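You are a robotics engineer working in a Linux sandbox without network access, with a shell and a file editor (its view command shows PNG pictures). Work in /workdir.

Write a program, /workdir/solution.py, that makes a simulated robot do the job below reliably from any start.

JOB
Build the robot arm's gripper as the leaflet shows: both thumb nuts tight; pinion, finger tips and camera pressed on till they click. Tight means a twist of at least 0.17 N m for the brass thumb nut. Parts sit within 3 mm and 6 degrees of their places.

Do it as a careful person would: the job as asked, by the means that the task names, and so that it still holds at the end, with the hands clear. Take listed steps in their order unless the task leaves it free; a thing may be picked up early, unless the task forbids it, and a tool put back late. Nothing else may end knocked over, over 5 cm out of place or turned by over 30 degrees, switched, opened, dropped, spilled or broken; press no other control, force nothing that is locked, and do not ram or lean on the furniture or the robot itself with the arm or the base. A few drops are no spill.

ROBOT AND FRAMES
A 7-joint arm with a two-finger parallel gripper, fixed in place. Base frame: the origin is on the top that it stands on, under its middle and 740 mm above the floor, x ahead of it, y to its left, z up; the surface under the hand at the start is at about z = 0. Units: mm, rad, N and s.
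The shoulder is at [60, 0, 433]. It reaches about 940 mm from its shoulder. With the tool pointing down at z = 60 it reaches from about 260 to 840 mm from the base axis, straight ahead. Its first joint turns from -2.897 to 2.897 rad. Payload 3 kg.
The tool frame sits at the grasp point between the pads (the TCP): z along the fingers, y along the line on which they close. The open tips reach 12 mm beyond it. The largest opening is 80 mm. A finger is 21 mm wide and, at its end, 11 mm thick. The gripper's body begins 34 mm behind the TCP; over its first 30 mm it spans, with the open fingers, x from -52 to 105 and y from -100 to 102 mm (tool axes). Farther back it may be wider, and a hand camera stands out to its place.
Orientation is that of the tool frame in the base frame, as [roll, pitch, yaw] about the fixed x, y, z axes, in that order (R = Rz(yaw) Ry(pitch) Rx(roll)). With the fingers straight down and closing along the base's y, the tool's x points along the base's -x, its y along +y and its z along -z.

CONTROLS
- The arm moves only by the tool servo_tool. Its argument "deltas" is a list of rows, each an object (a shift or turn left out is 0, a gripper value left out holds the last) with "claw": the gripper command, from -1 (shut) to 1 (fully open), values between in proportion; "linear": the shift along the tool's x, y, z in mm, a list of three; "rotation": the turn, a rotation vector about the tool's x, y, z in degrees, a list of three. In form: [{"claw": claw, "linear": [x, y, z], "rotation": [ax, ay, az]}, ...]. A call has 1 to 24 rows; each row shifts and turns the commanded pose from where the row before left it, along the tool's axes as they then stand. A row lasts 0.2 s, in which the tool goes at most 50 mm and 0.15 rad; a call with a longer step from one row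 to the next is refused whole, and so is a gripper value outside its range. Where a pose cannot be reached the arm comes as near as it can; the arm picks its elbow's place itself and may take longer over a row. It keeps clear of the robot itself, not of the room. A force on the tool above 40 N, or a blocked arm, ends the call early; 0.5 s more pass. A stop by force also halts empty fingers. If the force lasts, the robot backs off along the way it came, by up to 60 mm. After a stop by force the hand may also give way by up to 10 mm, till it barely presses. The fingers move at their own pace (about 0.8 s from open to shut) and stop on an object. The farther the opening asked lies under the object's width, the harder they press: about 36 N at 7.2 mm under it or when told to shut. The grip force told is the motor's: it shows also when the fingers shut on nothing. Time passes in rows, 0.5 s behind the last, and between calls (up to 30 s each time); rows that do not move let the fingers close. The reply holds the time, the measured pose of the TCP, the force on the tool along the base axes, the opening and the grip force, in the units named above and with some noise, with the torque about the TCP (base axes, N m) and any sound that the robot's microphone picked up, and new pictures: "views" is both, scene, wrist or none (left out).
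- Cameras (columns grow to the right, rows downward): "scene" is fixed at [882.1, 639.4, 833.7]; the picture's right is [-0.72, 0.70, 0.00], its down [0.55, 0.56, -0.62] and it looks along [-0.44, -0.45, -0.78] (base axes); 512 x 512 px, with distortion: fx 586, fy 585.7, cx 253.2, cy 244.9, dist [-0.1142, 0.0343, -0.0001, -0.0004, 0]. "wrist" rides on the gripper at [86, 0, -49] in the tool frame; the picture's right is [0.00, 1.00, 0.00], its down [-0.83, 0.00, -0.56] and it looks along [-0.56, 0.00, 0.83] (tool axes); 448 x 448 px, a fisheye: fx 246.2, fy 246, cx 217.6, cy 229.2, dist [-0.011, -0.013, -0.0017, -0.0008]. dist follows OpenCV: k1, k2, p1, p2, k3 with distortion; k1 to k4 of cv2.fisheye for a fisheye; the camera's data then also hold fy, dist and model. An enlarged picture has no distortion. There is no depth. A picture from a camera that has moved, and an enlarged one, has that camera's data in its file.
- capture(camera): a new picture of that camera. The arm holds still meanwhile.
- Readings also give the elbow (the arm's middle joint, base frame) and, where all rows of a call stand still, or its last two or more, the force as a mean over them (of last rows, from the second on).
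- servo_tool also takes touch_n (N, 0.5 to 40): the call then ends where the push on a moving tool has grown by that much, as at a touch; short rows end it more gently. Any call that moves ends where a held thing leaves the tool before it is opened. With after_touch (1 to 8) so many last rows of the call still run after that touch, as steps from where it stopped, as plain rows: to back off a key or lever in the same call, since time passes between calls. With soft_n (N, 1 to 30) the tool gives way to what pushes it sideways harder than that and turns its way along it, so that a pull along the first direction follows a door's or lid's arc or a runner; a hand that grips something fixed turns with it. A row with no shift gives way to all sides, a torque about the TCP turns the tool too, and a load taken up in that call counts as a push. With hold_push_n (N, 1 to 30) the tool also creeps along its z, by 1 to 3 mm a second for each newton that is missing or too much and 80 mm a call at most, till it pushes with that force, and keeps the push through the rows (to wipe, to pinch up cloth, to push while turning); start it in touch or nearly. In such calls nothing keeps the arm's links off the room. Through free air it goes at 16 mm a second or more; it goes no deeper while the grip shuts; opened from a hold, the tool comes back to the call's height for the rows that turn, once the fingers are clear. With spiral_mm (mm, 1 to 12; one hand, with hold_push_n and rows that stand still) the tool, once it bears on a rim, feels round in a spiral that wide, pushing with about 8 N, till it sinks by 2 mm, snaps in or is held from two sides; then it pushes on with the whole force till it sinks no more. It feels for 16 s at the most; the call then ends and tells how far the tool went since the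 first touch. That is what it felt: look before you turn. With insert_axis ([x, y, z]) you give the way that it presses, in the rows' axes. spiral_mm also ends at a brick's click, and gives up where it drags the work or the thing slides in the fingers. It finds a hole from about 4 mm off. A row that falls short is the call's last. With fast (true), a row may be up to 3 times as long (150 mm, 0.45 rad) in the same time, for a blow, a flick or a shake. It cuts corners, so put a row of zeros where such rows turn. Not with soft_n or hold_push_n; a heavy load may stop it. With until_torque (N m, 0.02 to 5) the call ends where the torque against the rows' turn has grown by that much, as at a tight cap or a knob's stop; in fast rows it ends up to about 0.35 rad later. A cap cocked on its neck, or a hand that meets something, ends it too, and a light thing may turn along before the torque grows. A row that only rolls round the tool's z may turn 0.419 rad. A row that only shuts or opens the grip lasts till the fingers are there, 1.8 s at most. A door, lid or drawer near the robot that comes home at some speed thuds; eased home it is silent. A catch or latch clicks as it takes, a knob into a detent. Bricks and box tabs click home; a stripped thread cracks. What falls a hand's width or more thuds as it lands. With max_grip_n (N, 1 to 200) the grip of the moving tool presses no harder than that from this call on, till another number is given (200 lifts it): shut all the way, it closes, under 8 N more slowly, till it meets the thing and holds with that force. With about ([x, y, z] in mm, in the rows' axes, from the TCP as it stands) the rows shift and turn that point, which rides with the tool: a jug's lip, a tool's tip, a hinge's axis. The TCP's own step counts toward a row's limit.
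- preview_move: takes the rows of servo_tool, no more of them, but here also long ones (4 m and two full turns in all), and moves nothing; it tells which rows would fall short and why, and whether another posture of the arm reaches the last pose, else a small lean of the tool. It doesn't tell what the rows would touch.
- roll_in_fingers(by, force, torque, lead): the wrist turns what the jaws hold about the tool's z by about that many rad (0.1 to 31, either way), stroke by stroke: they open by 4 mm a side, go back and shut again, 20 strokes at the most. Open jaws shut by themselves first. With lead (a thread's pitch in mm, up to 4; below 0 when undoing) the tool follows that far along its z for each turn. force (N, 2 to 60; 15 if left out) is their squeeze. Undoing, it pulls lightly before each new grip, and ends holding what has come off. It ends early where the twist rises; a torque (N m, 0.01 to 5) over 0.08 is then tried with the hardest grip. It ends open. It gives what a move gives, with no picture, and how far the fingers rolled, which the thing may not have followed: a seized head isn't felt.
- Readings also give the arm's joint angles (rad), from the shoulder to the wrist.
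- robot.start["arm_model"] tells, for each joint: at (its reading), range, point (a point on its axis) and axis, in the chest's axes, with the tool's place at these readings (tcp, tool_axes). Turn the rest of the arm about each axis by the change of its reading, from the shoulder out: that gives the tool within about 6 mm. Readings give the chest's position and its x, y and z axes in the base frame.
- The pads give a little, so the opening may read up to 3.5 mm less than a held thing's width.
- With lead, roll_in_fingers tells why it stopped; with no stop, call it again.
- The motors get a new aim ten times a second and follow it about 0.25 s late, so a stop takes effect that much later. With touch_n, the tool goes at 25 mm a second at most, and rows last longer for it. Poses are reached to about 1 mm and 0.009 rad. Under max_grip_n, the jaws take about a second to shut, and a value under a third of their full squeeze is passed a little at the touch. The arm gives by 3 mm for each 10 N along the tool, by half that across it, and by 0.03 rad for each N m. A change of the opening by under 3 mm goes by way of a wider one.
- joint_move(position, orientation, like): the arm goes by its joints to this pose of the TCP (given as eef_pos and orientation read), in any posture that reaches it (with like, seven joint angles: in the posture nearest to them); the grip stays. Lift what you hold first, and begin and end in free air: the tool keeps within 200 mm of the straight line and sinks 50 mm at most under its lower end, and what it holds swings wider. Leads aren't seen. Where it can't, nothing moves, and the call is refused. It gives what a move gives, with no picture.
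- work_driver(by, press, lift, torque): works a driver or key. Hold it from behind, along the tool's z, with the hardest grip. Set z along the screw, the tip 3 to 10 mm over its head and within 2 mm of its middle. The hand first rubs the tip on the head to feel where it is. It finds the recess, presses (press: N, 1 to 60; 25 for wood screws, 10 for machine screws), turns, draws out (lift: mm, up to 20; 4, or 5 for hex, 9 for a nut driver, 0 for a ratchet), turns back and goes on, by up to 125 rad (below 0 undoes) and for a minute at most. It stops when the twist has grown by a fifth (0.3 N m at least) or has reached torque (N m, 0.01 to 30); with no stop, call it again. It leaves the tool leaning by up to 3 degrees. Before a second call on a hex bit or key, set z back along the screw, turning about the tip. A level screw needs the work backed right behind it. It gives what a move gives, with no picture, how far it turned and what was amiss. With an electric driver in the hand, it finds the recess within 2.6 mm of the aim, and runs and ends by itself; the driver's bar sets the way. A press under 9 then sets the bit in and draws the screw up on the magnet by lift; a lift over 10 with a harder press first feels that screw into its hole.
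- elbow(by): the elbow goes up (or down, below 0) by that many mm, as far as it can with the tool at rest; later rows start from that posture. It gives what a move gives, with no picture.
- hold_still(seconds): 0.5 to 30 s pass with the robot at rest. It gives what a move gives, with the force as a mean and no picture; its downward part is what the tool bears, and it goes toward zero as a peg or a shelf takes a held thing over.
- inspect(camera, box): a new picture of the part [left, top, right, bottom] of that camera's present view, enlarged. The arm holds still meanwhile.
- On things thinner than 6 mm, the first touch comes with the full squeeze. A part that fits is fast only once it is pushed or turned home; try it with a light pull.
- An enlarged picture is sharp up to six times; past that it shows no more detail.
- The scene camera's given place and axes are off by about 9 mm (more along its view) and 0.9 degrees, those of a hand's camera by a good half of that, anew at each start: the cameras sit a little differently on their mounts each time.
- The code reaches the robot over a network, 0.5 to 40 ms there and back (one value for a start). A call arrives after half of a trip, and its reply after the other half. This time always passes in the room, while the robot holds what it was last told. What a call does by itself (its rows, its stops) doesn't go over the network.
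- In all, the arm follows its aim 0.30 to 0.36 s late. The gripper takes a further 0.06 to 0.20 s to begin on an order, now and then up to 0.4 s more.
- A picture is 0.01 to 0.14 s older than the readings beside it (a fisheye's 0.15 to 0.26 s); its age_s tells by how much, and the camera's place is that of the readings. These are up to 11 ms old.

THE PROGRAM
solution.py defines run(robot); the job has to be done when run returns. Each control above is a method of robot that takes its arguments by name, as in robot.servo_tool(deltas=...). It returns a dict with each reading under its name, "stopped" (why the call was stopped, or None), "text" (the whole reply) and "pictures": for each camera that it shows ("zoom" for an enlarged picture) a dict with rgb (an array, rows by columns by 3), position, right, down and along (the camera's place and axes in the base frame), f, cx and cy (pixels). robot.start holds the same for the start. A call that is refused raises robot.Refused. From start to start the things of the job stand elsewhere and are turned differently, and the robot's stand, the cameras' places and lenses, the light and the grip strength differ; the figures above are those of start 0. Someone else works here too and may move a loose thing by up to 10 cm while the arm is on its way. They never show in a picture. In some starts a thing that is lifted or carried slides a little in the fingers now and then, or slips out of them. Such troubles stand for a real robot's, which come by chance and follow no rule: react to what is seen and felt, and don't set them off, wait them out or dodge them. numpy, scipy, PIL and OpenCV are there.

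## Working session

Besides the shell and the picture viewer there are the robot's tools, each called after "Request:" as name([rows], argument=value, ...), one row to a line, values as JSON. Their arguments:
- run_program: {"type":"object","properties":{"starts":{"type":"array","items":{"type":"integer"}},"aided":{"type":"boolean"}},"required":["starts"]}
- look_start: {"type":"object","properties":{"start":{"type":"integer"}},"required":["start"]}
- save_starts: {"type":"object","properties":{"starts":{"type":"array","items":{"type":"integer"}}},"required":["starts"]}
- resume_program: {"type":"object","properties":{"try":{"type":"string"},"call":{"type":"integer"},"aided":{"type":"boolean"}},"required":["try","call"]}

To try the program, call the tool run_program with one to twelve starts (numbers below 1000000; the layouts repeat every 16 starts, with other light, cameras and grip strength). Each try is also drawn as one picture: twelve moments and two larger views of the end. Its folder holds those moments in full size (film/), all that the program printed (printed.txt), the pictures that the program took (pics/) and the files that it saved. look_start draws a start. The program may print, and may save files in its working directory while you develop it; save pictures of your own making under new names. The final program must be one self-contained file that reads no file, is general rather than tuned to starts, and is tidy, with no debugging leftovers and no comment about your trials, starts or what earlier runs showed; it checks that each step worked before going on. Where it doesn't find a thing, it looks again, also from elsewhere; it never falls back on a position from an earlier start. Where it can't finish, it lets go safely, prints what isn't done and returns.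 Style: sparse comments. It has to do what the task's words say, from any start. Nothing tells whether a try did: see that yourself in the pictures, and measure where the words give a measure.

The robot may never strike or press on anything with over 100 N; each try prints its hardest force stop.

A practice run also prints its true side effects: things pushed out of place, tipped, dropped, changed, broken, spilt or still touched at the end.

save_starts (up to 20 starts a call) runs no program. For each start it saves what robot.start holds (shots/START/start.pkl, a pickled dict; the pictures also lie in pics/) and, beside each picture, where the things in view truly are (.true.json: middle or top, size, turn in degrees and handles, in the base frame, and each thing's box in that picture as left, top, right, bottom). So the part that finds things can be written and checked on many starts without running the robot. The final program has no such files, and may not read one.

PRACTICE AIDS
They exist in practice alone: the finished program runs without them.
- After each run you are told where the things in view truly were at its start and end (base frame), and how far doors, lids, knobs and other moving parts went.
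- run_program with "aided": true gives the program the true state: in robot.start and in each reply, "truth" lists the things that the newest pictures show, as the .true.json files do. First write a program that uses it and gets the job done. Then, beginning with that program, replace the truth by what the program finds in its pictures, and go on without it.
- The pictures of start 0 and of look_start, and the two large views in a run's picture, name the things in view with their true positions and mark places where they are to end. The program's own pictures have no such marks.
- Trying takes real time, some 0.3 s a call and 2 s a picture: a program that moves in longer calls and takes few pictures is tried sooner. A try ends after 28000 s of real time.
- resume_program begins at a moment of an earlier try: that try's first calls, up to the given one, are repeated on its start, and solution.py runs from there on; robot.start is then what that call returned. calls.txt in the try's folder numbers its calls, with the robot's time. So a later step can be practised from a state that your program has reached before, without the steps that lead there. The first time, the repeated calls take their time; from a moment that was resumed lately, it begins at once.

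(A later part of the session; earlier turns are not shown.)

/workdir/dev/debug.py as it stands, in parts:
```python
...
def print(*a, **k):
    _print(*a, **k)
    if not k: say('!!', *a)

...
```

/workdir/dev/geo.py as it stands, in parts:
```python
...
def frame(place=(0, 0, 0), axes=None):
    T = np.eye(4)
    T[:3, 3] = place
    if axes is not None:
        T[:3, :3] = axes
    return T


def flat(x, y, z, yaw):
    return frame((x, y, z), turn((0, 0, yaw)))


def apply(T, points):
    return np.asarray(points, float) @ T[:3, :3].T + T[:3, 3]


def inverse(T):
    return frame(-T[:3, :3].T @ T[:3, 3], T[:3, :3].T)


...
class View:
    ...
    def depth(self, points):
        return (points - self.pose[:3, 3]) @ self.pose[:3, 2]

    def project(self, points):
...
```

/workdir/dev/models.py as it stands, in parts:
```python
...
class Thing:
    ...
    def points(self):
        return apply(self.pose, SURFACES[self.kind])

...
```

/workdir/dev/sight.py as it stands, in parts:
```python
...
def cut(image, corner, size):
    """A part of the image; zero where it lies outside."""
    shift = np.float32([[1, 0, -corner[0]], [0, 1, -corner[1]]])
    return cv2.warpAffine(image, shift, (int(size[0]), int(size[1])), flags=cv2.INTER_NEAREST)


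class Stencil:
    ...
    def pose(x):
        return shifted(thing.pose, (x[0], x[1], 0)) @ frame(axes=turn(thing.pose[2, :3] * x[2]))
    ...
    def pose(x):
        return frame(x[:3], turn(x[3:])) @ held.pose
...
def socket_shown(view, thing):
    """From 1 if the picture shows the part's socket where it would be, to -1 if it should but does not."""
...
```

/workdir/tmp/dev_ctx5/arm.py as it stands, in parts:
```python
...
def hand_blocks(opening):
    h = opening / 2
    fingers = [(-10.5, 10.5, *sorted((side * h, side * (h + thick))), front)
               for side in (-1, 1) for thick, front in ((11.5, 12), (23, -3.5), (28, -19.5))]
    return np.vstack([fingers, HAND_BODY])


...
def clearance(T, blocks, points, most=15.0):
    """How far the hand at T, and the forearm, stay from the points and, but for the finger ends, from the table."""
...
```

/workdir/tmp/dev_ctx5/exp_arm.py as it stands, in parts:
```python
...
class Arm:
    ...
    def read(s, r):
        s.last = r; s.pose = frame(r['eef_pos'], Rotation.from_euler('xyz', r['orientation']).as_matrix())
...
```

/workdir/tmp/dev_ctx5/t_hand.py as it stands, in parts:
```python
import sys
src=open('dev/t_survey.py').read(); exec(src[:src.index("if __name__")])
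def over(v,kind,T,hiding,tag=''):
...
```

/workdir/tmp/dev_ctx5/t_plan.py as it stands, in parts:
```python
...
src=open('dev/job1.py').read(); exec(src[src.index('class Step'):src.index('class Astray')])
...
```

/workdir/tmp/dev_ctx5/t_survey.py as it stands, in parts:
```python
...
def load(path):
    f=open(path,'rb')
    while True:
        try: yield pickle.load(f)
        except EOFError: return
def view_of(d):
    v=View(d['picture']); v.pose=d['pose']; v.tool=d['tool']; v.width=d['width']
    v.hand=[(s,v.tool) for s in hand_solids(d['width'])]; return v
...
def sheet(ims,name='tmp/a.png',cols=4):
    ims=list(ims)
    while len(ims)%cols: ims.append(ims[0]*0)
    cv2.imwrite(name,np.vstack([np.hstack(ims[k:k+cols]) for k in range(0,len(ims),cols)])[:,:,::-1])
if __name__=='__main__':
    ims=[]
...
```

```bash
cd /workdir; ls -la --time-style=full-iso runs/037_start0 | cut -c30-; ls runs/037_start0/pics | wc -l; ls runs | tail -6; grep -n "passed its limit" runs/037_start0/spy.txt | cut -c1-700; grep -n "time: 208.3\|time: 312.2" -B2 runs/037_start0/spy.txt | cut -c1-330; grep -o "stopped in row.*" runs/037_start0/spy.txt | cut -c1-200 | head -8; nproc; uptime
```

```text
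 4096 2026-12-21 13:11:52.717620508 +0000 .
 4096 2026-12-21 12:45:41.397566354 +0000 ..
11551 1970-01-01 00:00:00.000000000 +0000 calls.txt
 4096 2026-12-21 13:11:52.489620500 +0000 film
77820 1970-01-01 00:00:00.000000000 +0000 film.png
72008 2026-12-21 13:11:01.801618753 +0000 log.pkl
 4096 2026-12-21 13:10:47.282772550 +0000 pics
  117 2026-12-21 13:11:10.097619039 +0000 printed.txt
 7744 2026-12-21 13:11:10.097619039 +0000 say.txt
92128 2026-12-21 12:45:41.407424634 +0000 solution.py
97606 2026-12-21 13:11:10.097619039 +0000 spy.txt
176
032_start9
033_start16
033_start20
033_start21
033_start26
037_start0
151:151 servo_tool {} rows=3 | time: 307.4 | eef_pos: [527.9, 63.5, 32.9] | orientation: [3.14, -0.096, -2.184] | contact_force: [-0.1, -1.3, 2.3] | mean force: [-0.27, -1.74, 7.26] | moment: [0.2, 0.02, 0.09] | grip_width: 41.3 | grasp_force: 0.1 | joint angles: [0.225, 0.721, -0.075, 2.3, -0.094, 0.192, -0.7] | joints allow a turn about the tool's z of: [3.665, -3.665] | stops so far: 1, the hardest at 40 N | stopped in row 3: the force on the tool passed its limit at 40 N (the readings are from after the stop); the commanded pose is now the measured one
107-107 servo_tool {} rows=3 | time: 205.8 | eef_pos: [447.3, 335.9, 33.1] | orientation: [-3.142, -0.898, -1.946] | contact_force: [0.0, 0.9, 0.9] | mean force: [-0.29, -0.17, -0.15] | moment: [0.01, 0.02, 0.01] | grip_width: 32.1 | grasp_force: 0.2 | joint angles: [0.911, 1.112, -0.106, 1.44, -0.197, 1.45, -0.262] | joints all
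108-108 servo_tool {} rows=3 | time: 207.1 | eef_pos: [446.7, 336.6, 33.0] | orientation: [-3.142, -0.898, -1.946] | contact_force: [0.1, 0.3, 0.0] | mean force: [0.12, -0.29, 0.22] | moment: [-0.02, 0.0, -0.02] | grip_width: 32.1 | grasp_force: 0.0 | joint angles: [0.913, 1.112, -0.106, 1.438, -0.195, 1.45, -0.26] | joints allo
109:109 servo_tool {'touch_n': 5} rows=5 | time: 208.3 | eef_pos: [446.5, 335.7, 31.5] | orientation: [-3.126, -0.894, -1.96] | contact_force: [0.5, 0.0, 1.5] | moment: [0.02, -0.14, -0.03] | grip_width: 32.1 | grasp_force: 0.0 | joint angles: [0.915, 1.11, -0.106, 1.449, -0.199, 1.438, -0.251] | joints allow a turn about the to
--
153-153 servo_tool {} rows=3 | time: 309.9 | eef_pos: [527.9, 62.8, 30.4] | orientation: [3.136, -0.089, -2.177] | contact_force: [-1.1, -4.2, 7.4] | mean force: [-1.58, -4.69, 7.55] | moment: [0.76, 0.16, 0.23] | grip_width: 41.3 | grasp_force: 0.0 | joint angles: [0.209, 0.728, -0.065, 2.299, -0.096, 0.182, -0.71] | joints all
154-154 servo_tool {} rows=3 | time: 311.2 | eef_pos: [528.1, 63.0, 30.1] | orientation: [3.133, -0.087, -2.173] | contact_force: [-0.9, -5.3, 10.2] | mean force: [-0.24, -5.25, 9.36] | moment: [0.95, 0.23, 0.23] | grip_width: 41.3 | grasp_force: 0.0 | joint angles: [0.202, 0.728, -0.059, 2.297, -0.096, 0.185, -0.717] | joints a
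155:155 servo_tool {'touch_n': 5} rows=3 | time: 312.2 | eef_pos: [528.0, 63.4, 29.4] | orientation: [3.126, -0.08, -2.168] | contact_force: [0.1, -0.3, 0.4] | moment: [-0.01, 0.01, 0.01] | grip_width: 41.3 | grasp_force: 0.1 | joint angles: [0.183, 0.73, -0.045, 2.297, -0.098, 0.183, -0.728] | joints allow a turn about the tool
stopped in row 9: the force on the tool changed by as much as was asked; the commanded pose now lies on the row's line, as far along as the tool got
stopped in row 9: the force on the tool changed by as much as was asked; the commanded pose now lies on the row's line, as far along as the tool got
stopped in row 3: the force on the tool changed by as much as was asked; the commanded pose now lies on the row's line, as far along as the tool got
stopped in row 3: the force on the tool passed its limit at 40 N (the readings are from after the stop); the commanded pose is now the measured one
stopped in row 2: the force on the tool changed by as much as was asked; the commanded pose now lies on the row's line, as far along as the tool got
stopped in row 9: the force on the tool changed by as much as was asked; the commanded pose now lies on the row's line, as far along as the tool got
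stopped in row 9: the force on the tool changed by as much as was asked; the commanded pose now lies on the row's line, as far along as the tool got
stopped in row 9: the force on the tool changed by as much as was asked; the commanded pose now lies on the row's line, as far along as the tool got
2
 13:12:43 up  6:12,  0 users,  load average: 0.16, 0.28, 0.33
```

```bash
cd /workdir; cat > dev/t_exam.py <<'EOF'
import sys
sys.argv, args = sys.argv[:1], sys.argv[1:]
exec(open('dev/t_survey.py').read().split("if __name__")[0])
recs = []
for path in args[0].split(','):
    for d in load(path):
        if 'examine' in d: recs.append(d)
        if 'options' in d and 'opts' not in recs[-1]: recs[-1]['opts'] = d['options']
ims = []
sel = [int(a) for a in args[1].split(',')] if len(args) > 1 else range(len(recs))
for i in sel:
    d = recs[i]; views = [view_of(v) for v in d['examine']]
    opts = [Thing(*t) for t in d.get('opts', [])]
    opts.sort(key=lambda t: -t.score)
    print(i, d['part'][0], [(round(t.score, 2), np.round(t.pose[:3, 2], 1).tolist(), round(t.points[:, 2].min(), 1), round(sum(socket_shown(v, t) for v in views), 1)) for t in opts[:4]])
    for v in views:
        c = v.project(opts[0].middle)[0].astype(int) if opts else np.array([224, 224])
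        r = int(max(opts[0].radius * 1.4 * v.focal[0] / v.depth(opts[0].middle), 40)) if opts else 200
        ims.append(cv2.resize(cut(v.rgb, c - r, (2 * r, 2 * r)), (170, 170), interpolation=cv2.INTER_CUBIC))
sheet(ims, cols=9)
EOF
python3 dev/t_exam.py runs/037_start0/log.pkl
```

```text
0 tip [(np.float64(0.9), [0.4, -0.9, 0.0], np.float64(0.8), np.float32(-1.0)), (np.float64(0.9), [0.4, -0.9, 0.1], np.float64(0.8), np.float32(-1.0)), (np.float64(0.88), [-0.4, 0.9, -0.1], np.float64(0.4), np.float32(1.0)), (np.float64(0.73), [-0.4, 0.9, 0.3], np.float64(0.3), 0.0)]
1 tip [(np.float64(0.87), [-0.0, 0.0, 1.0], np.float64(0.7), 0.0), (np.float64(0.87), [0.0, -0.0, -1.0], np.float64(0.8), np.float32(-3.0)), (np.float64(0.87), [0.0, -0.0, 1.0], np.float64(0.8), 0.0), (np.float64(0.87), [0.0, -0.0, -1.0], np.float64(0.8), np.float32(-3.0))]
2 camera [(np.float64(0.79), [-0.0, -0.0, 1.0], np.float64(0.6), 0.0), (np.float64(0.79), [0.0, -0.0, 1.0], np.float64(0.7), 0.0), (np.float64(0.78), [0.0, -0.0, 1.0], np.float64(0.7), 0.0), (np.float64(0.78), [0.0, 0.0, 1.0], np.float64(0.4), 0.0)]
3 pinion [(np.float64(0.9), [0.0, 0.0, -1.0], np.float64(2.1), np.float32(3.0)), (np.float64(0.89), [-0.0, 0.0, 1.0], np.float64(2.1), 0.0), (np.float64(0.89), [-0.0, -0.0, 1.0], np.float64(2.2), 0.0), (np.float64(0.89), [0.0, 0.0, -1.0], np.float64(2.1), np.float32(3.0))]
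4 pinion [(np.float64(0.89), [-0.0, -0.0, 1.0], np.float64(2.2), 0.0), (np.float64(0.88), [-0.0, 0.0, 1.0], np.float64(2.2), 0.0), (np.float64(0.88), [0.0, 0.0, -1.0], np.float64(2.1), np.float32(3.0)), (np.float64(0.88), [-0.0, -0.0, 1.0], np.float64(2.2), 0.0)]
5 pinion [(np.float64(0.89), [0.0, 0.0, -1.0], np.float64(2.3), np.float32(3.0)), (np.float64(0.88), [0.0, -0.0, -1.0], np.float64(2.3), np.float32(3.0)), (np.float64(0.88), [0.0, -0.0, 1.0], np.float64(2.2), 0.0), (np.float64(0.88), [0.0, 0.0, -1.0], np.float64(2.1), np.float32(3.0))]
6 pinion [(np.float64(0.9), [1.0, -0.2, -0.0], np.float64(1.0), np.float32(-1.0)), (np.float64(0.9), [-1.0, 0.2, 0.0], np.float64(1.0), 0.0), (np.float64(0.89), [1.0, -0.2, -0.0], np.float64(1.1), np.float32(-1.0)), (np.float64(0.89), [1.0, -0.2, -0.0], np.float64(1.1), np.float32(-1.0))]
7 pinion [(np.float64(0.88), [0.0, 0.0, -1.0], np.float64(2.0), np.float32(-3.0)), (np.float64(0.88), [-0.0, -0.0, -1.0], np.float64(2.0), np.float32(-3.0)), (np.float64(0.87), [0.0, 0.0, -1.0], np.float64(2.0), np.float32(-3.0)), (np.float64(0.87), [-0.0, -0.0, 1.0], np.float64(2.0), 0.0)]
8 nut [(np.float64(0.9), [0.0, 0.1, -1.0], np.float64(3.7), 0.0), (np.float64(0.9), [-0.0, -0.1, 1.0], np.float64(-0.0), 0.0), (np.float64(0.89), [0.0, 0.1, -1.0], np.float64(3.8), 0.0), (np.float64(0.85), [0.0, 0.2, -1.0], np.float64(3.7), 0.0)]
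9 nut [(np.float64(0.85), [-0.0, 1.0, 0.0], np.float64(1.8), 0.0), (np.float64(0.85), [-0.0, 1.0, -0.0], np.float64(1.9), 0.0), (np.float64(0.85), [-0.0, 1.0, -0.0], np.float64(1.8), 0.0), (np.float64(0.73), [0.1, -1.0, 0.0], np.float64(2.2), 0.0)]
10 nut [(np.float64(0.89), [-0.1, 0.0, -1.0], np.float64(4.2), 0.0), (np.float64(0.88), [0.1, -0.0, 1.0], np.float64(-0.0), 0.0), (np.float64(0.8), [0.5, 0.1, -0.9], np.float64(0.9), 0.0), (np.float64(0.79), [0.1, -0.6, -0.8], np.float64(-1.5), 0.0)]
11 servo [(np.float64(0.59), [-0.8, 0.6, 0.0], np.float64(0.6), 0.0), (np.float64(0.43), [-0.6, -0.8, 0.1], np.float64(-28.5), 0.0), (np.float64(0.43), [-0.3, 0.3, 0.9], np.float64(-22.4), 0.0), (np.float64(0.43), [0.6, 0.8, -0.0], np.float64(-30.9), 0.0)]
12 servo [(np.float64(0.64), [-0.0, 0.0, 1.0], np.float64(0.7), 0.0), (np.float64(0.45), [0.6, 0.8, 0.0], np.float64(-8.9), 0.0), (np.float64(0.41), [-0.6, -0.7, 0.2], np.float64(-6.2), 0.0), (np.float64(0.4), [-0.6, -0.8, 0.1], np.float64(-6.1), 0.0)]
13 jaw [(np.float64(0.88), [-0.2, 1.0, 0.0], np.float64(1.5), 0.0), (np.float64(0.87), [-0.2, 1.0, 0.0], np.float64(1.6), 0.0), (np.float64(0.87), [-0.2, 1.0, 0.0], np.float64(1.5), 0.0), (np.float64(0.63), [0.1, -1.0, -0.2], np.float64(-23.9), 0.0)]
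14 jaw [(np.float64(0.85), [-0.0, 0.0, 1.0], np.float64(1.1), 0.0), (np.float64(0.85), [-0.0, 0.0, 1.0], np.float64(1.1), 0.0), (np.float64(0.85), [-0.0, 0.0, 1.0], np.float64(1.1), 0.0), (np.float64(0.85), [-0.0, 0.0, 1.0], np.float64(1.1), 0.0)]
15 bridge [(np.float64(0.58), [1.0, -0.1, -0.0], np.float64(0.8), 0.0), (np.float64(0.58), [1.0, -0.1, -0.0], np.float64(0.8), 0.0), (np.float64(0.57), [1.0, -0.1, -0.0], np.float64(0.9), 0.0), (np.float64(0.56), [1.0, -0.1, 0.0], np.float64(-1.3), 0.0)]
16 bridge [(np.float64(0.87), [-0.0, 0.0, 1.0], np.float64(2.1), 0.0), (np.float64(0.86), [0.0, -0.0, -1.0], np.float64(-9.7), 0.0), (np.float64(0.86), [0.0, -0.0, -1.0], np.float64(-9.6), 0.0), (np.float64(0.86), [-0.0, 0.0, 1.0], np.float64(2.0), 0.0)]
```

View /workdir/tmp/a.png

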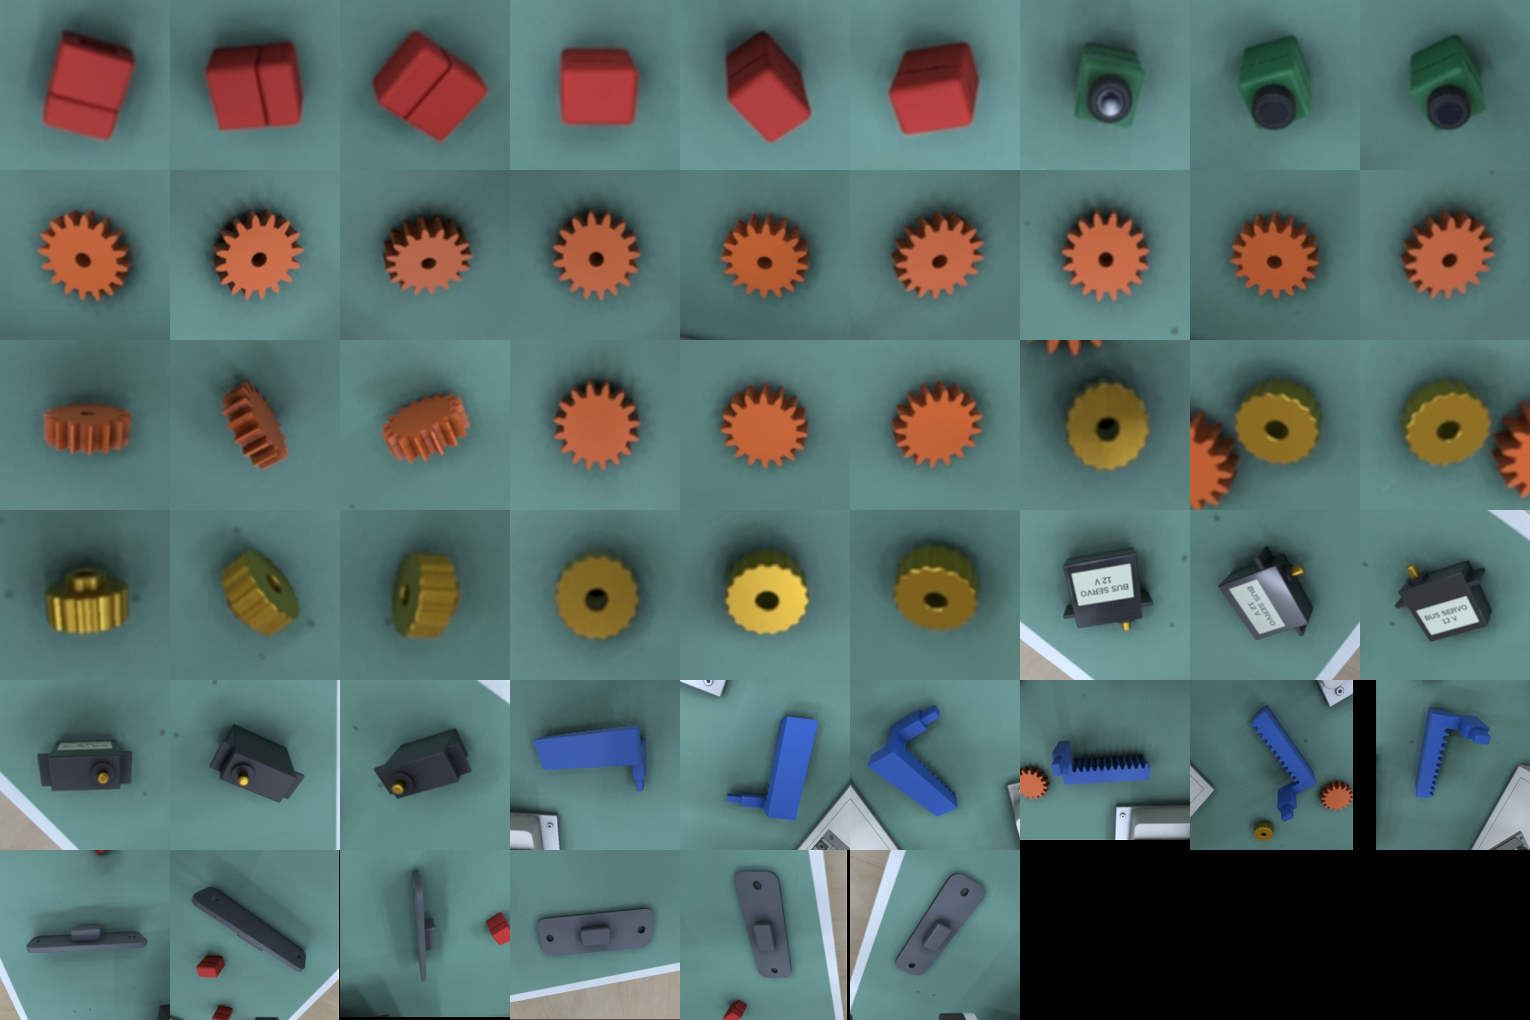

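```bash
cd /workdir; sed -n '146,152p' runs/037_start0/spy.txt | cut -c1-420; ls -l --time-style=full-iso runs/037_start0/pics | awk '{print substr($7,1,8), $9}' | grep png | awk 'NR%4==0' | tr '\n' ' '
```

```text
146 servo_tool {'max_grip_n': 200} rows=1 | time: 300.8 | eef_pos: [590.9, 35.7, 122.3] | orientation: [-3.141, 0.002, -0.819] | contact_force: [0.0, -1.4, 0.0] | mean force: [-0.13, 0.01, -0.06] | moment: [0.0, 0.0, 0.02] | grip_width: 41.3 | grasp_force: 0.0 | joint angles: [0.028, 0.543, 0.033, 2.244, -0.045, 0.358, -2.224] | joints allow a turn about the tool's z of: [5.061, -2.094]
147 joint_move {'position': [527.7329549112883, 63.60023112253713, 110.0], 'like': [0.23618748954491633, 0.49183426829044014, -0.08687927833856784, 2.395476917638608, -0.10268789511069673, 0.3250085449803029, -0.7017532765842845], 'orientation': [-3.138585933488351, -0.09999955098946423, -2.1834342337466945]} rows=0 | time: 303.9 | eef_pos: [528.0, 63.1, 110.0] | orientation: [-3.14, -0.099, -2.185] | contact_force: 
148 servo_tool {} rows=3 | time: 305.2 | eef_pos: [527.4, 63.7, 42.2] | orientation: [-3.141, -0.099, -2.183] | contact_force: [-0.2, 0.1, 0.8] | moment: [-0.01, 0.03, 0.0] | grip_width: 41.3 | grasp_force: 0.1 | joint angles: [0.232, 0.693, -0.082, 2.316, -0.094, 0.206, -0.696] | joints allow a turn about the tool's z of: [3.665, -3.665]
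149 hold_still {'seconds': 0.5} rows=0 | time: 306.2 | eef_pos: [527.4, 63.5, 42.4] | orientation: [-3.14, -0.099, -2.183] | contact_force: [0.0, 0.4, 0.5] | mean force: [-0.1, 0.09, 0.14] | moment: [-0.01, 0.02, -0.01] | grip_width: 41.3 | grasp_force: 0.1 | joint angles: [0.232, 0.691, -0.082, 2.316, -0.094, 0.204, -0.696]
150 inspect {'camera': 'wrist', 'box': [133, 155, 306, 328]} rows=0 | 2.33 times; it has an f, cx and cy of its own
151 servo_tool {} rows=3 | time: 307.4 | eef_pos: [527.9, 63.5, 32.9] | orientation: [3.14, -0.096, -2.184] | contact_force: [-0.1, -1.3, 2.3] | mean force: [-0.27, -1.74, 7.26] | moment: [0.2, 0.02, 0.09] | grip_width: 41.3 | grasp_force: 0.1 | joint angles: [0.225, 0.721, -0.075, 2.3, -0.094, 0.192, -0.7] | joints allow a turn about the tool's z of: [3.665, -3.665] | stops so far: 1, the hardest at 40 N | stopped i
152 servo_tool {} rows=3 | time: 308.7 | eef_pos: [527.3, 62.3, 30.9] | orientation: [3.136, -0.094, -2.181] | contact_force: [0.6, -3.8, 2.2] | mean force: [-0.1, -1.92, 3.45] | moment: [0.37, 0.11, 0.02] | grip_width: 41.3 | grasp_force: 0.0 | joint angles: [0.215, 0.726, -0.07, 2.299, -0.094, 0.188, -0.705] | joints allow a turn about the tool's z of: [3.665, -3.665] | stops so far: 1, the hardest at 40 N
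00:00:00 007_zoom.png 00:00:00 022_zoom.png 00:00:00 037_wrist.png 00:00:00 071_zoom.png 00:00:00 116_zoom.png 00:00:00 133_zoom.png 00:00:00 155_zoom.png 00:00:00 179_zoom.png 00:00:00 204_zoom.png 00:00:00 234_zoom.png 00:00:00 262_zoom.png 00:00:00 290_zoom.png 00:00:00 320_zoom.png 00:00:00 348_zoom.png 00:00:00 377_zoom.png 00:00:00 410_zoom.png 00:00:00 439_zoom.png 00:00:00 454_zoom.png 00:00:00 485_zoom.png 00:00:00 511_zoom.png 00:00:00 549_zoom.png 00:00:00 579_zoom.png 
```

```bash
cd /workdir; cat > tmp/c.py <<'EOF'
exec(''.join(open(f'dev/{n}.py').read() for n in ('geo','models','sight','arm')))
np.set_printoptions(precision=1,suppress=True,linewidth=200)
import json
for l in open('runs/037_start0/spy.txt'):
    n=int(l.split()[0])
    if n in (149,151,152,153,154,155):
        g=lambda k: np.array(json.loads(re.search(k+r': (\[.*?\])',l).group(1)))
        T=frame(g('eef_pos'),Rotation.from_euler('xyz',g('orientation')).as_matrix())
        print(n,'stud top in tool',apply(inverse(T),(500,144,74.6+.3)),'F tool',g('contact_force')@T[:3,:3],'M',g('moment')@T[:3,:3]*1000, 'clear',clearance(T,hand_blocks(41),Thing('housing',flat(500,190,0,0)).points))
EOF
python3 tmp/c.py; cat dev/t_plan.py; grep -n "HAND_BODY\|-52\|-55" tmp/dev_ctx4/arm.py dev/base.py dev/exp_arm.py | head
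```

```text
149 stud top in tool [-46.7  68.6 -37.4] F tool [-0.3  0.2 -0.5] M [-11.6  19.7   8.9] clear 6.843978258636108
151 stud top in tool [-45.5  69.2 -46.5] F tool [ 1.3 -0.7 -2.2] M [-122.2 -151.9 -102.4] clear 4.66014946535369
152 stud top in tool [-47.   69.5 -48.2] F tool [ 3.  -2.7 -1.9] M [-299.  -239.9  -49.6] clear 6.061745945485235
153 stud top in tool [-46.7  69.5 -48.5] F tool [ 4.7 -1.4 -7. ] M [-541.8 -531.9 -282.2] clear 5.706190935722056
154 stud top in tool [-46.7  69.5 -48.5] F tool [ 5.7 -2.2 -9.8] M [-704.9 -650.1 -298. ] clear 5.745050364290556
155 stud top in tool [-47.1  69.2 -48.3] F tool [ 0.2 -0.2 -0.4] M [ -1.8  14.  -10. ] clear 5.990857946271845
import sys,json,pickle,time
exec(''.join(open(f'dev/{n}.py').read() for n in ('geo','models','sight','arm','plan')))
src=open('dev/job1.py').read(); exec(src[src.index('class Step'):src.index('class Astray')])
LAY=pickle.load(open('dev/layouts.pkl','rb'))
def shift(room,part,seat,line,tag):
    t=time.time(); pts=room.points(part); g=shifting_grips(pts,part); t1=time.time()
    if not g: line.append(f'{tag}{part.kind[:3]}:NONE{part.middle[:2].round()}'); return
    g,op=g[0]; th=next(free_places(room,part,g,seat),None)
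    line.append(f'{tag}{part.kind[:3]}:[{part.middle[:2].round()} {g.x},{g.y},{g.floor} L{g.lean} o{g.off} s{g.skew} r{room_to_grip(part,g,pts)[1]:.1f} ->{None if th is None else th[:2,3].round()} {t1-t:.0f}+{time.time()-t1:.0f}s]')
    if th is not None: part.pose=th
for i in map(int,sys.argv[1:]):
    d=LAY[i]; room=Room(); room.housing=Thing('housing',d['H']); room.fixed+=[Thing('housing',d['H']),Thing('peg',d['H']),Thing('leaflet',d['L'])]; room.loose=[Thing(*p) for p in d['parts']]; room.bare=d['bare']
    room.bare=cv2.morphologyEx(room.bare.astype(np.uint8),cv2.MORPH_CLOSE,np.ones((41,41),np.uint8))>0
    line=[]; t0=time.time()
    for part in room.loose:
        last=max(k for k,s in enumerate(STEPS) if s.kind==part.kind)
        pts=np.concatenate([t.points for t in room.fixed[1:2]+[Thing(s.kind,d['H']@s.seat) for s in STEPS[:last]]])
        if np.linalg.norm(part.middle-d['H'][:3,3])<160 and not shifting_grips(pts,part,0.7): shift(room,part,d['H']@STEPS[last].seat,line,'EARLY ')
    for step in STEPS:
        seat=d['H']@step.seat
        c=[p for p in room.loose if p.kind==step.kind]; part=min(c,key=lambda p:np.linalg.norm(p.middle-seat[:3,3]))
        if not fitting_grips(room.points(part),part,seat,0): shift(room,part,seat,line,'')
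        room.loose.remove(part); room.fixed.append(Thing(step.kind,seat))
    print(i,' '.join(line),round(time.time()-t0,1))
tmp/dev_ctx4/arm.py:48:HAND_BODY = np.array([(-35, 35, -104, 104, -28), (-55, 0, -24, 24, -42.5), (-45, 0, -60, 60, -40),
tmp/dev_ctx4/arm.py:56:    return np.vstack([fingers, HAND_BODY])
```

```bash
cd /workdir; ls runs/037_start0/film; python3 - <<'EOF'
import cv2,glob,numpy as np
fs=sorted(glob.glob('runs/037_start0/film/*'))
print([cv2.imread(f).shape for f in fs[:2]])
EOF
head -c 600 runs/037_start0/calls.txt
```

```text
00_0s.png
01_37s.png
02_65s.png
03_100s.png
04_162s.png
05_243s.png
06_317s.png
07_469s.png
08_657s.png
09_907s.png
10_1032s.png
11_1180s.png
[(400, 640, 3), (400, 640, 3)]
1 5.0 s joint_move
2 6.0 s hold_still
3 6.0 s capture
4 9.3 s joint_move
5 10.4 s hold_still
6 10.4 s inspect
7 11.6 s joint_move
8 12.6 s hold_still
9 12.7 s inspect
10 15.9 s joint_move
11 16.9 s hold_still
12 16.9 s inspect
13 18.5 s joint_move
14 19.5 s hold_still
15 19.5 s inspect
16 22.6 s joint_move
17 23.6 s hold_still
18 23.6 s inspect
19 26.7 s joint_move
20 27.7 s hold_still
21 27.7 s inspect
22 29.4 s joint_move
23 30.4 s hold_still
24 30.4 s inspect
25 37.1 s joint_move
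26 38.2 s hold_still
27 38.2 s capture
28 41.3 s joint_move
29 42.3 s hold_still
30 42.3 s capture
31 44.6 s joi
```

```bash
cd /workdir; python3 - <<'EOF'
def sub(path, a, b):
    s = open(path).read()
    assert s.count(a) == 1, (path, a, s.count(a))
    open(path, 'w').write(s.replace(a, b))
sub('dev/t_plan.py', "src[src.index('class Step'):src.index('class Astray')]", "src[src.index('class Step'):src.index('class Builder')]")
sub('dev/t_plan.py', "{g.x},{g.y},{g.floor} L{g.lean} o{g.off} s{g.skew}", "{g.note}")
EOF
(python3 dev/t_plan.py 0 1 2 3 4 5 6 7 > tmp/p0.txt & python3 dev/t_plan.py 8 9 10 11 12 13 14 15 > tmp/p1.txt; wait); cat tmp/p0.txt tmp/p1.txt
python3 - <<'EOF'
def sub(path, a, b):
    s = open(path).read()
    assert s.count(a) == 1, (path, a, s.count(a))
    open(path, 'w').write(s.replace(a, b))
sub('/workdir/dev/arm.py', """(-45, 0, -60, 60, -40),
                      (79,""", """(-45, 0, -60, 60, -40), (-53, 0, -88, 88, -46),
                      (79,""")
EOF
(python3 dev/t_plan.py 0 1 2 3 4 5 6 7 > tmp/p2.txt & python3 dev/t_plan.py 8 9 10 11 12 13 14 15 > tmp/p3.txt; wait); echo; cat tmp/p2.txt tmp/p3.txt
```

```text
0 jaw:[[782. 256.] ((0, 0, 26.5), -0.35, 0, 0) r8.0 ->[721. 181.] 0+0s] bri:[[145. 198.] ((0, 0, 6), 0.88, 0, 0) r5.2 ->[225. 300.] 1+0s] nut:[[579. 264.] ((0, 0, 4), 0.5, 0, 0) r8.0 ->[575. 325.] 1+0s] tip:[[402. 183.] ((0, 0, 14), -0.2, 0, 0) r5.5 ->[350. 175.] 0+0s] 5.1
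1 nut:[[399. 275.] ((0, 0, 4), 0.35, 0, 0) r6.6 ->[525. 325.] 1+0s] nut:[[544. 228.] ((0, 0, 8), -0.35, 0, 0) r7.2 ->[600. 225.] 2+0s] tip:[[235. 109.] ((0, 0, 7), -0.2, 0, 0) r8.0 ->[300. 300.] 0+0s] 6.5
2 ser:[[275.   6.] ((-10, 0, 22), 0.35, 0, 0) r8.0 ->[340. 128.] 0+0s] 1.5
3 ser:[[ 493. -200.] ((-10, 0, 30.5), 0.35, 0, 0) r6.2 ->[ 591. -296.] 0+0s] jaw:[[ 673. -553.] ((0, 0, 26.5), -0.35, 0, 0) r8.0 ->[ 488. -440.] 0+0s] bri:[[ 237. -139.] ((0, 0, 6), 0.2, 0, 0) r8.0 ->[ 275. -225.] 0+0s] tip:[[255.  31.] ((0, 0, 7), -0.35, 0, 0) r8.0 ->[ 350. -100.] 0+0s] 2.3
4 EARLY tip:[[535. 258.] ((0, 0, 7), 0.5, -7, 0.3) r4.1 ->[575. 325.] 9+0s] jaw:[[818. 237.] ((0, 0, 26.5), -0.35, 0, 0) r8.0 ->[687. 185.] 0+0s] 11.2
5 EARLY tip:[[454. 212.] ((0, 0, 14), 0.35, -7, 0.5) r6.5 ->[375.   0.] 7+0s] bri:[[144. 135.] ((0, 42, 0.8), 0.76, 0, 0) r8.0 ->[375. 275.] 2+0s] cam:[[288. -53.] ((0, 0, 8), 0.2, 0, 0) r8.0 ->[375.   0.] 0+0s] 11.3
6 ser:[[ 253. -129.] ((-10, 0, 22), 0.2, 0, 0) r8.0 ->[340. -99.] 0+0s] bri:[[618. -75.] ((0, 0, 6), 0.2, 0, 0) r7.7 ->[675. -75.] 0+0s] tip:[[ 599. -165.] ((0, 0, 14), 0.83, 0, 0) r5.6 ->[ 675. -150.] 4+0s] 6.7
7 jaw:[[659. 449.] ((0, 0, 26.5), 0.2, 0, 0) r8.0 ->[637. 380.] 0+0s] bri:[[108. 169.] ((0, 48, 0.8), 0.83, 0, -0.15) r3.8 ->[450. 525.] 3+1s] tip:[[225. 111.] ((0, 0, 7), -0.35, 0, 0) r8.0 ->[325. 150.] 0+0s] 5.4
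8 ser:[[553.  80.] ((-10, 0, 30.5), -0.35, 0, 0) r5.8 ->[581.  58.] 0+0s] jaw:[[860. 235.] ((0, 0, 26.5), 0.65, 0, 0) r8.0 ->[720. 181.] 0+0s] bri:[[275.  79.] ((0, 0, 6), 0.2, 0, 0) r8.0 ->[375.  25.] 0+0s] nut:[[401. 216.] ((0, 0, 8), 0.2, 0, 0) r5.6 ->[325. 250.] 1+0s] 4.6
9 jaw:[[830. 207.] ((0, 0, 26.5), 0.2, 0, 0) r8.0 ->[666. 189.] 0+0s] 2.2
10 bri:[[183. 137.] ((0, 0, 6), 0.83, 0, 0.3) r8.0 ->[275. 275.] 2+0s] tip:[[441. 226.] ((0, 0, 14), 0.2, 0, 0) r7.8 ->[425. 275.] 0+0s] tip:[[176. 234.] ((0, 0, 7), -0.5, 0, 0) r8.0 ->[200. 275.] 0+0s] cam:[[447. -17.] ((0, 0, 14), 0.2, 0, 0) r8.0 ->[425.   0.] 0+0s] 4.1
11 bri:[[185.  82.] ((0, 0, 6), 0.88, 0, 0) r6.4 ->[125. 325.] 0+0s] 2.1
12 bri:[[153. 122.] ((0, 0, 6), 0.83, 0, 0) r6.8 ->[225. 275.] 0+0s] tip:[[432.  42.] ((0, 0, 7), 0.35, 0, 0) r8.0 ->[375.  25.] 0+0s] 2.8
13 pin:[[ 286. -112.] ((0, 0, 2.2), -0.2, 0, 0) r8.0 ->[ 325. -150.] 0+0s] jaw:[[ 220. -247.] ((0, 0, 26.5), -0.2, 0, 0) r8.0 ->[ 188. -267.] 0+0s] jaw:[[252. -40.] ((0, 0, 26.5), 0.35, 0, 0) r8.0 ->[338. -65.] 0+0s] nut:[[ 666. -516.] ((0, 0, 4), -0.35, 0, 0) r8.0 ->[ 575. -400.] 0+0s] tip:[[ 352. -377.] ((0, 0, 7), 0.35, -7, 0) r5.8 ->[ 350. -450.] 2+0s] 5.4
14 jaw:[[467. 290.] ((-35, 22.5, 10), 0.2, 0, 0) r8.0 ->[463. 347.] 0+0s] bri:[[158. 179.] ((0, 0, 6), 0.88, -4, 0) r5.2 ->[125. 325.] 1+0s] 3.1
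15 jaw:[[402. 749.] ((0, 0, 26.5), -0.5, 0, 0) r8.0 ->[338. 569.] 0+0s] jaw:[[536. 660.] ((0, 0, 26.5), -0.35, 0, 0) r8.0 ->[413. 527.] 0+0s] tip:[[337. 399.] ((0, 0, 7), 0.35, 0, 0) r8.0 ->[400. 400.] 0+0s] tip:[[261. 131.] ((0, 0, 7), 0.88, 0, 0) r5.4 ->[125. 350.] 1+1s] cam:[[123. 267.] ((0, 0, 8), -0.35, 0, 0) r8.0 ->[125. 300.] 0+0s] 3.7

0 jaw:[[782. 256.] ((0, 0, 26.5), -0.35, 0, 0) r8.0 ->[721. 181.] 0+0s] bri:[[145. 198.] ((0, 0, 6), 0.88, 0, 0) r5.2 ->[225. 300.] 1+0s] nut:[[579. 264.] ((0, 0, 4), 0.5, 0, 0) r8.0 ->[575. 325.] 1+1s] tip:[[402. 183.] ((0, 0, 14), -0.2, 0, 0) r5.5 ->[350. 175.] 1+0s] 6.9
1 nut:[[399. 275.] ((0, 0, 4), 0.35, 0, 0) r6.6 ->[525. 325.] 1+0s] nut:[[544. 228.] ((0, 0, 8), -0.35, 0, 0) r7.2 ->[600. 225.] 2+0s] tip:[[235. 109.] ((0, 0, 7), -0.2, 0, 0) r8.0 ->[300. 300.] 0+0s] 7.0
2 ser:[[275.   6.] ((-10, 0, 22), 0.35, 0, 0) r8.0 ->[340. 128.] 0+0s] 1.6
3 ser:[[ 493. -200.] ((-10, 0, 30.5), 0.35, 0, 0) r6.2 ->[ 591. -296.] 0+0s] jaw:[[ 673. -553.] ((0, 0, 26.5), -0.35, 0, 0) r8.0 ->[ 488. -440.] 0+0s] bri:[[ 237. -139.] ((0, 0, 6), 0.2, 0, 0) r8.0 ->[ 275. -225.] 0+0s] tip:[[255.  31.] ((0, 0, 7), -0.35, 0, 0) r8.0 ->[ 350. -100.] 0+0s] 2.3
4 EARLY tip:[[535. 258.] ((0, 0, 7), 0.5, -7, 0.3) r4.1 ->[575. 325.] 9+0s] jaw:[[818. 237.] ((0, 0, 26.5), -0.35, 0, 0) r8.0 ->[687. 185.] 0+0s] 11.7
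5 EARLY tip:[[454. 212.] ((0, 0, 14), 0.35, -7, 0.5) r6.4 ->[375.   0.] 7+0s] bri:[[144. 135.] ((0, 32, 0.8), 0.83, 0, 0) r4.7 ->[375. 275.] 2+0s] cam:[[288. -53.] ((0, 0, 8), 0.2, 0, 0) r8.0 ->[375.   0.] 0+0s] 11.5
6 ser:[[ 253. -129.] ((-10, 0, 22), 0.2, 0, 0) r8.0 ->[340. -99.] 0+0s] bri:[[618. -75.] ((0, 0, 6), 0.2, 0, 0) r7.7 ->[675. -75.] 0+0s] tip:[[ 599. -165.] ((0, 0, 14), 0.83, 0, 0) r5.6 ->[ 675. -150.] 4+0s] 6.6
7 jaw:[[659. 449.] ((0, 0, 26.5), 0.2, 0, 0) r8.0 ->[637. 380.] 0+0s] bri:[[108. 169.] ((0, 42, 0.8), 0.88, 0, 0) r0.2 ->None 4+2s] tip:[[225. 111.] ((0, 0, 7), -0.35, 0, 0) r8.0 ->[325. 150.] 0+0s] 6.7
8 ser:[[553.  80.] ((-10, 0, 30.5), -0.35, 0, 0) r5.8 ->[581.  58.] 0+0s] jaw:[[860. 235.] ((0, 0, 26.5), 0.65, 0, 0) r8.0 ->[720. 181.] 0+0s] bri:[[275.  79.] ((0, 0, 6), 0.2, 0, 0) r8.0 ->[375.  25.] 0+0s] nut:[[401. 216.] ((0, 0, 8), 0.2, 0, 0) r5.6 ->[325. 250.] 2+1s] 5.6
9 jaw:[[830. 207.] ((0, 0, 26.5), 0.2, 0, 0) r8.0 ->[666. 189.] 0+0s] 2.1
10 bri:[[183. 137.] ((0, 0, 6), 0.83, 0, 0.3) r8.0 ->[275. 275.] 2+0s] tip:[[441. 226.] ((0, 0, 14), 0.2, 0, 0) r7.8 ->[425. 275.] 0+0s] tip:[[176. 234.] ((0, 0, 7), -0.5, 0, 0) r8.0 ->[200. 275.] 0+0s] cam:[[447. -17.] ((0, 0, 14), -0.2, 0, 0) r8.0 ->[425.   0.] 0+0s] 4.7
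11 bri:[[185.  82.] ((0, 0, 6), 0.88, 0, 0) r6.4 ->[125. 325.] 0+0s] 2.1
12 bri:[[153. 122.] ((0, 0, 6), 0.83, 0, 0) r6.8 ->[225. 275.] 0+0s] tip:[[432.  42.] ((0, 0, 7), 0.35, 0, 0) r8.0 ->[375.  25.] 0+0s] 2.7
13 pin:[[ 286. -112.] ((0, 0, 2.2), -0.2, 0, 0) r8.0 ->[ 325. -150.] 0+0s] jaw:[[ 220. -247.] ((0, 0, 26.5), -0.2, 0, 0) r8.0 ->[ 188. -267.] 0+0s] jaw:[[252. -40.] ((0, 0, 26.5), 0.35, 0, 0) r8.0 ->[338. -65.] 0+0s] nut:[[ 666. -516.] ((0, 0, 4), -0.35, 0, 0) r8.0 ->[ 575. -400.] 0+1s] tip:[[ 352. -377.] ((0, 0, 7), 0.35, -7, 0) r5.8 ->[ 350. -450.] 2+0s] 5.5
14 jaw:[[467. 290.] ((-35, 22.5, 10), 0.2, 0, 0) r8.0 ->[463. 347.] 0+0s] bri:[[158. 179.] ((0, 0, 6), 0.83, -7, 0) r5.1 ->[125. 325.] 1+0s] 3.7
15 jaw:[[402. 749.] ((0, 0, 26.5), -0.5, 0, 0) r8.0 ->[338. 569.] 0+0s] jaw:[[536. 660.] ((0, 0, 26.5), -0.35, 0, 0) r8.0 ->[413. 527.] 0+0s] tip:[[337. 399.] ((0, 0, 7), 0.35, 0, 0) r8.0 ->[400. 400.] 0+0s] tip:[[261. 131.] ((0, 0, 7), 0.88, 0, 0) r5.4 ->[125. 350.] 1+1s] cam:[[123. 267.] ((0, 0, 8), -0.35, 0, 0) r8.0 ->[125. 300.] 0+0s] 4.1
```

```bash
cd /workdir; python3 - <<'EOF'
def sub(path, a, b):
    s = open(path).read()
    assert s.count(a) == 1, (path, a, s.count(a))
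    open(path, 'w').write(s.replace(a, b))
sub('/workdir/dev/arm.py', """(-53, 0, -88, 88, -46),
                      (79,""", """(-46, 0, -78, 78, -45),
                      (-52, 0, -72, 72, -52), (79,""")
EOF
(python3 dev/t_plan.py 5 7 0 > tmp/p2.txt & python3 dev/t_plan.py 10 14 15 4 > tmp/p3.txt; wait); echo; cat tmp/p2.txt tmp/p3.txt; grep -n -A2 "^HAND_BODY" dev/arm.py
```

```text
5 EARLY tip:[[454. 212.] ((0, 0, 14), 0.35, -7, 0.5) r6.5 ->[375.   0.] 9+0s] bri:[[144. 135.] ((0, 32, 0.8), 0.83, 0, 0) r4.7 ->[375. 275.] 2+0s] cam:[[288. -53.] ((0, 0, 8), 0.2, 0, 0) r8.0 ->[375.   0.] 0+0s] 13.5
7 jaw:[[659. 449.] ((0, 0, 26.5), 0.2, 0, 0) r8.0 ->[637. 380.] 0+0s] bri:[[108. 169.] ((0, 48, 0.8), 0.83, 0, -0.15) r3.8 ->[450. 525.] 4+1s] tip:[[225. 111.] ((0, 0, 7), -0.35, 0, 0) r8.0 ->[325. 150.] 0+0s] 5.6
0 jaw:[[782. 256.] ((0, 0, 26.5), -0.35, 0, 0) r8.0 ->[721. 181.] 0+0s] bri:[[145. 198.] ((0, 0, 6), 0.88, 0, 0) r5.2 ->[225. 300.] 1+0s] nut:[[579. 264.] ((0, 0, 4), 0.5, 0, 0) r8.0 ->[575. 325.] 1+0s] tip:[[402. 183.] ((0, 0, 14), -0.2, 0, 0) r5.5 ->[350. 175.] 1+0s] 5.6
10 bri:[[183. 137.] ((0, 0, 6), 0.83, 0, 0.3) r8.0 ->[275. 275.] 2+0s] tip:[[441. 226.] ((0, 0, 14), 0.2, 0, 0) r7.8 ->[425. 275.] 0+0s] tip:[[176. 234.] ((0, 0, 7), -0.5, 0, 0) r8.0 ->[200. 275.] 0+0s] cam:[[447. -17.] ((0, 0, 14), 0.2, 0, 0) r8.0 ->[425.   0.] 0+0s] 4.3
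14 jaw:[[467. 290.] ((-35, 22.5, 10), 0.2, 0, 0) r8.0 ->[463. 347.] 0+0s] bri:[[158. 179.] ((0, 0, 6), 0.88, -4, 0) r4.4 ->[125. 325.] 1+0s] 3.4
15 jaw:[[402. 749.] ((0, 0, 26.5), -0.5, 0, 0) r8.0 ->[338. 569.] 0+0s] jaw:[[536. 660.] ((0, 0, 26.5), -0.35, 0, 0) r8.0 ->[413. 527.] 0+0s] tip:[[337. 399.] ((0, 0, 7), 0.35, 0, 0) r8.0 ->[400. 400.] 0+0s] tip:[[261. 131.] ((0, 0, 7), 0.88, 0, 0) r5.4 ->[125. 350.] 1+1s] cam:[[123. 267.] ((0, 0, 8), -0.35, 0, 0) r8.0 ->[125. 300.] 0+0s] 4.1
4 EARLY tip:[[535. 258.] ((0, 0, 7), 0.5, -7, 0.3) r4.1 ->[575. 325.] 10+0s] jaw:[[818. 237.] ((0, 0, 26.5), -0.35, 0, 0) r8.0 ->[687. 185.] 0+0s] 12.1
53:HAND_BODY = np.array([(-35, 35, -104, 104, -28), (-55, 0, -24, 24, -42.5), (-45, 0, -60, 60, -40), (-46, 0, -78, 78, -45),
54-                      (-52, 0, -72, 72, -52), (79, 103, -15, 15, -46), (0, 103, -15, 15, -57), (-70, 70, -70, 70, -100)])
55-
```

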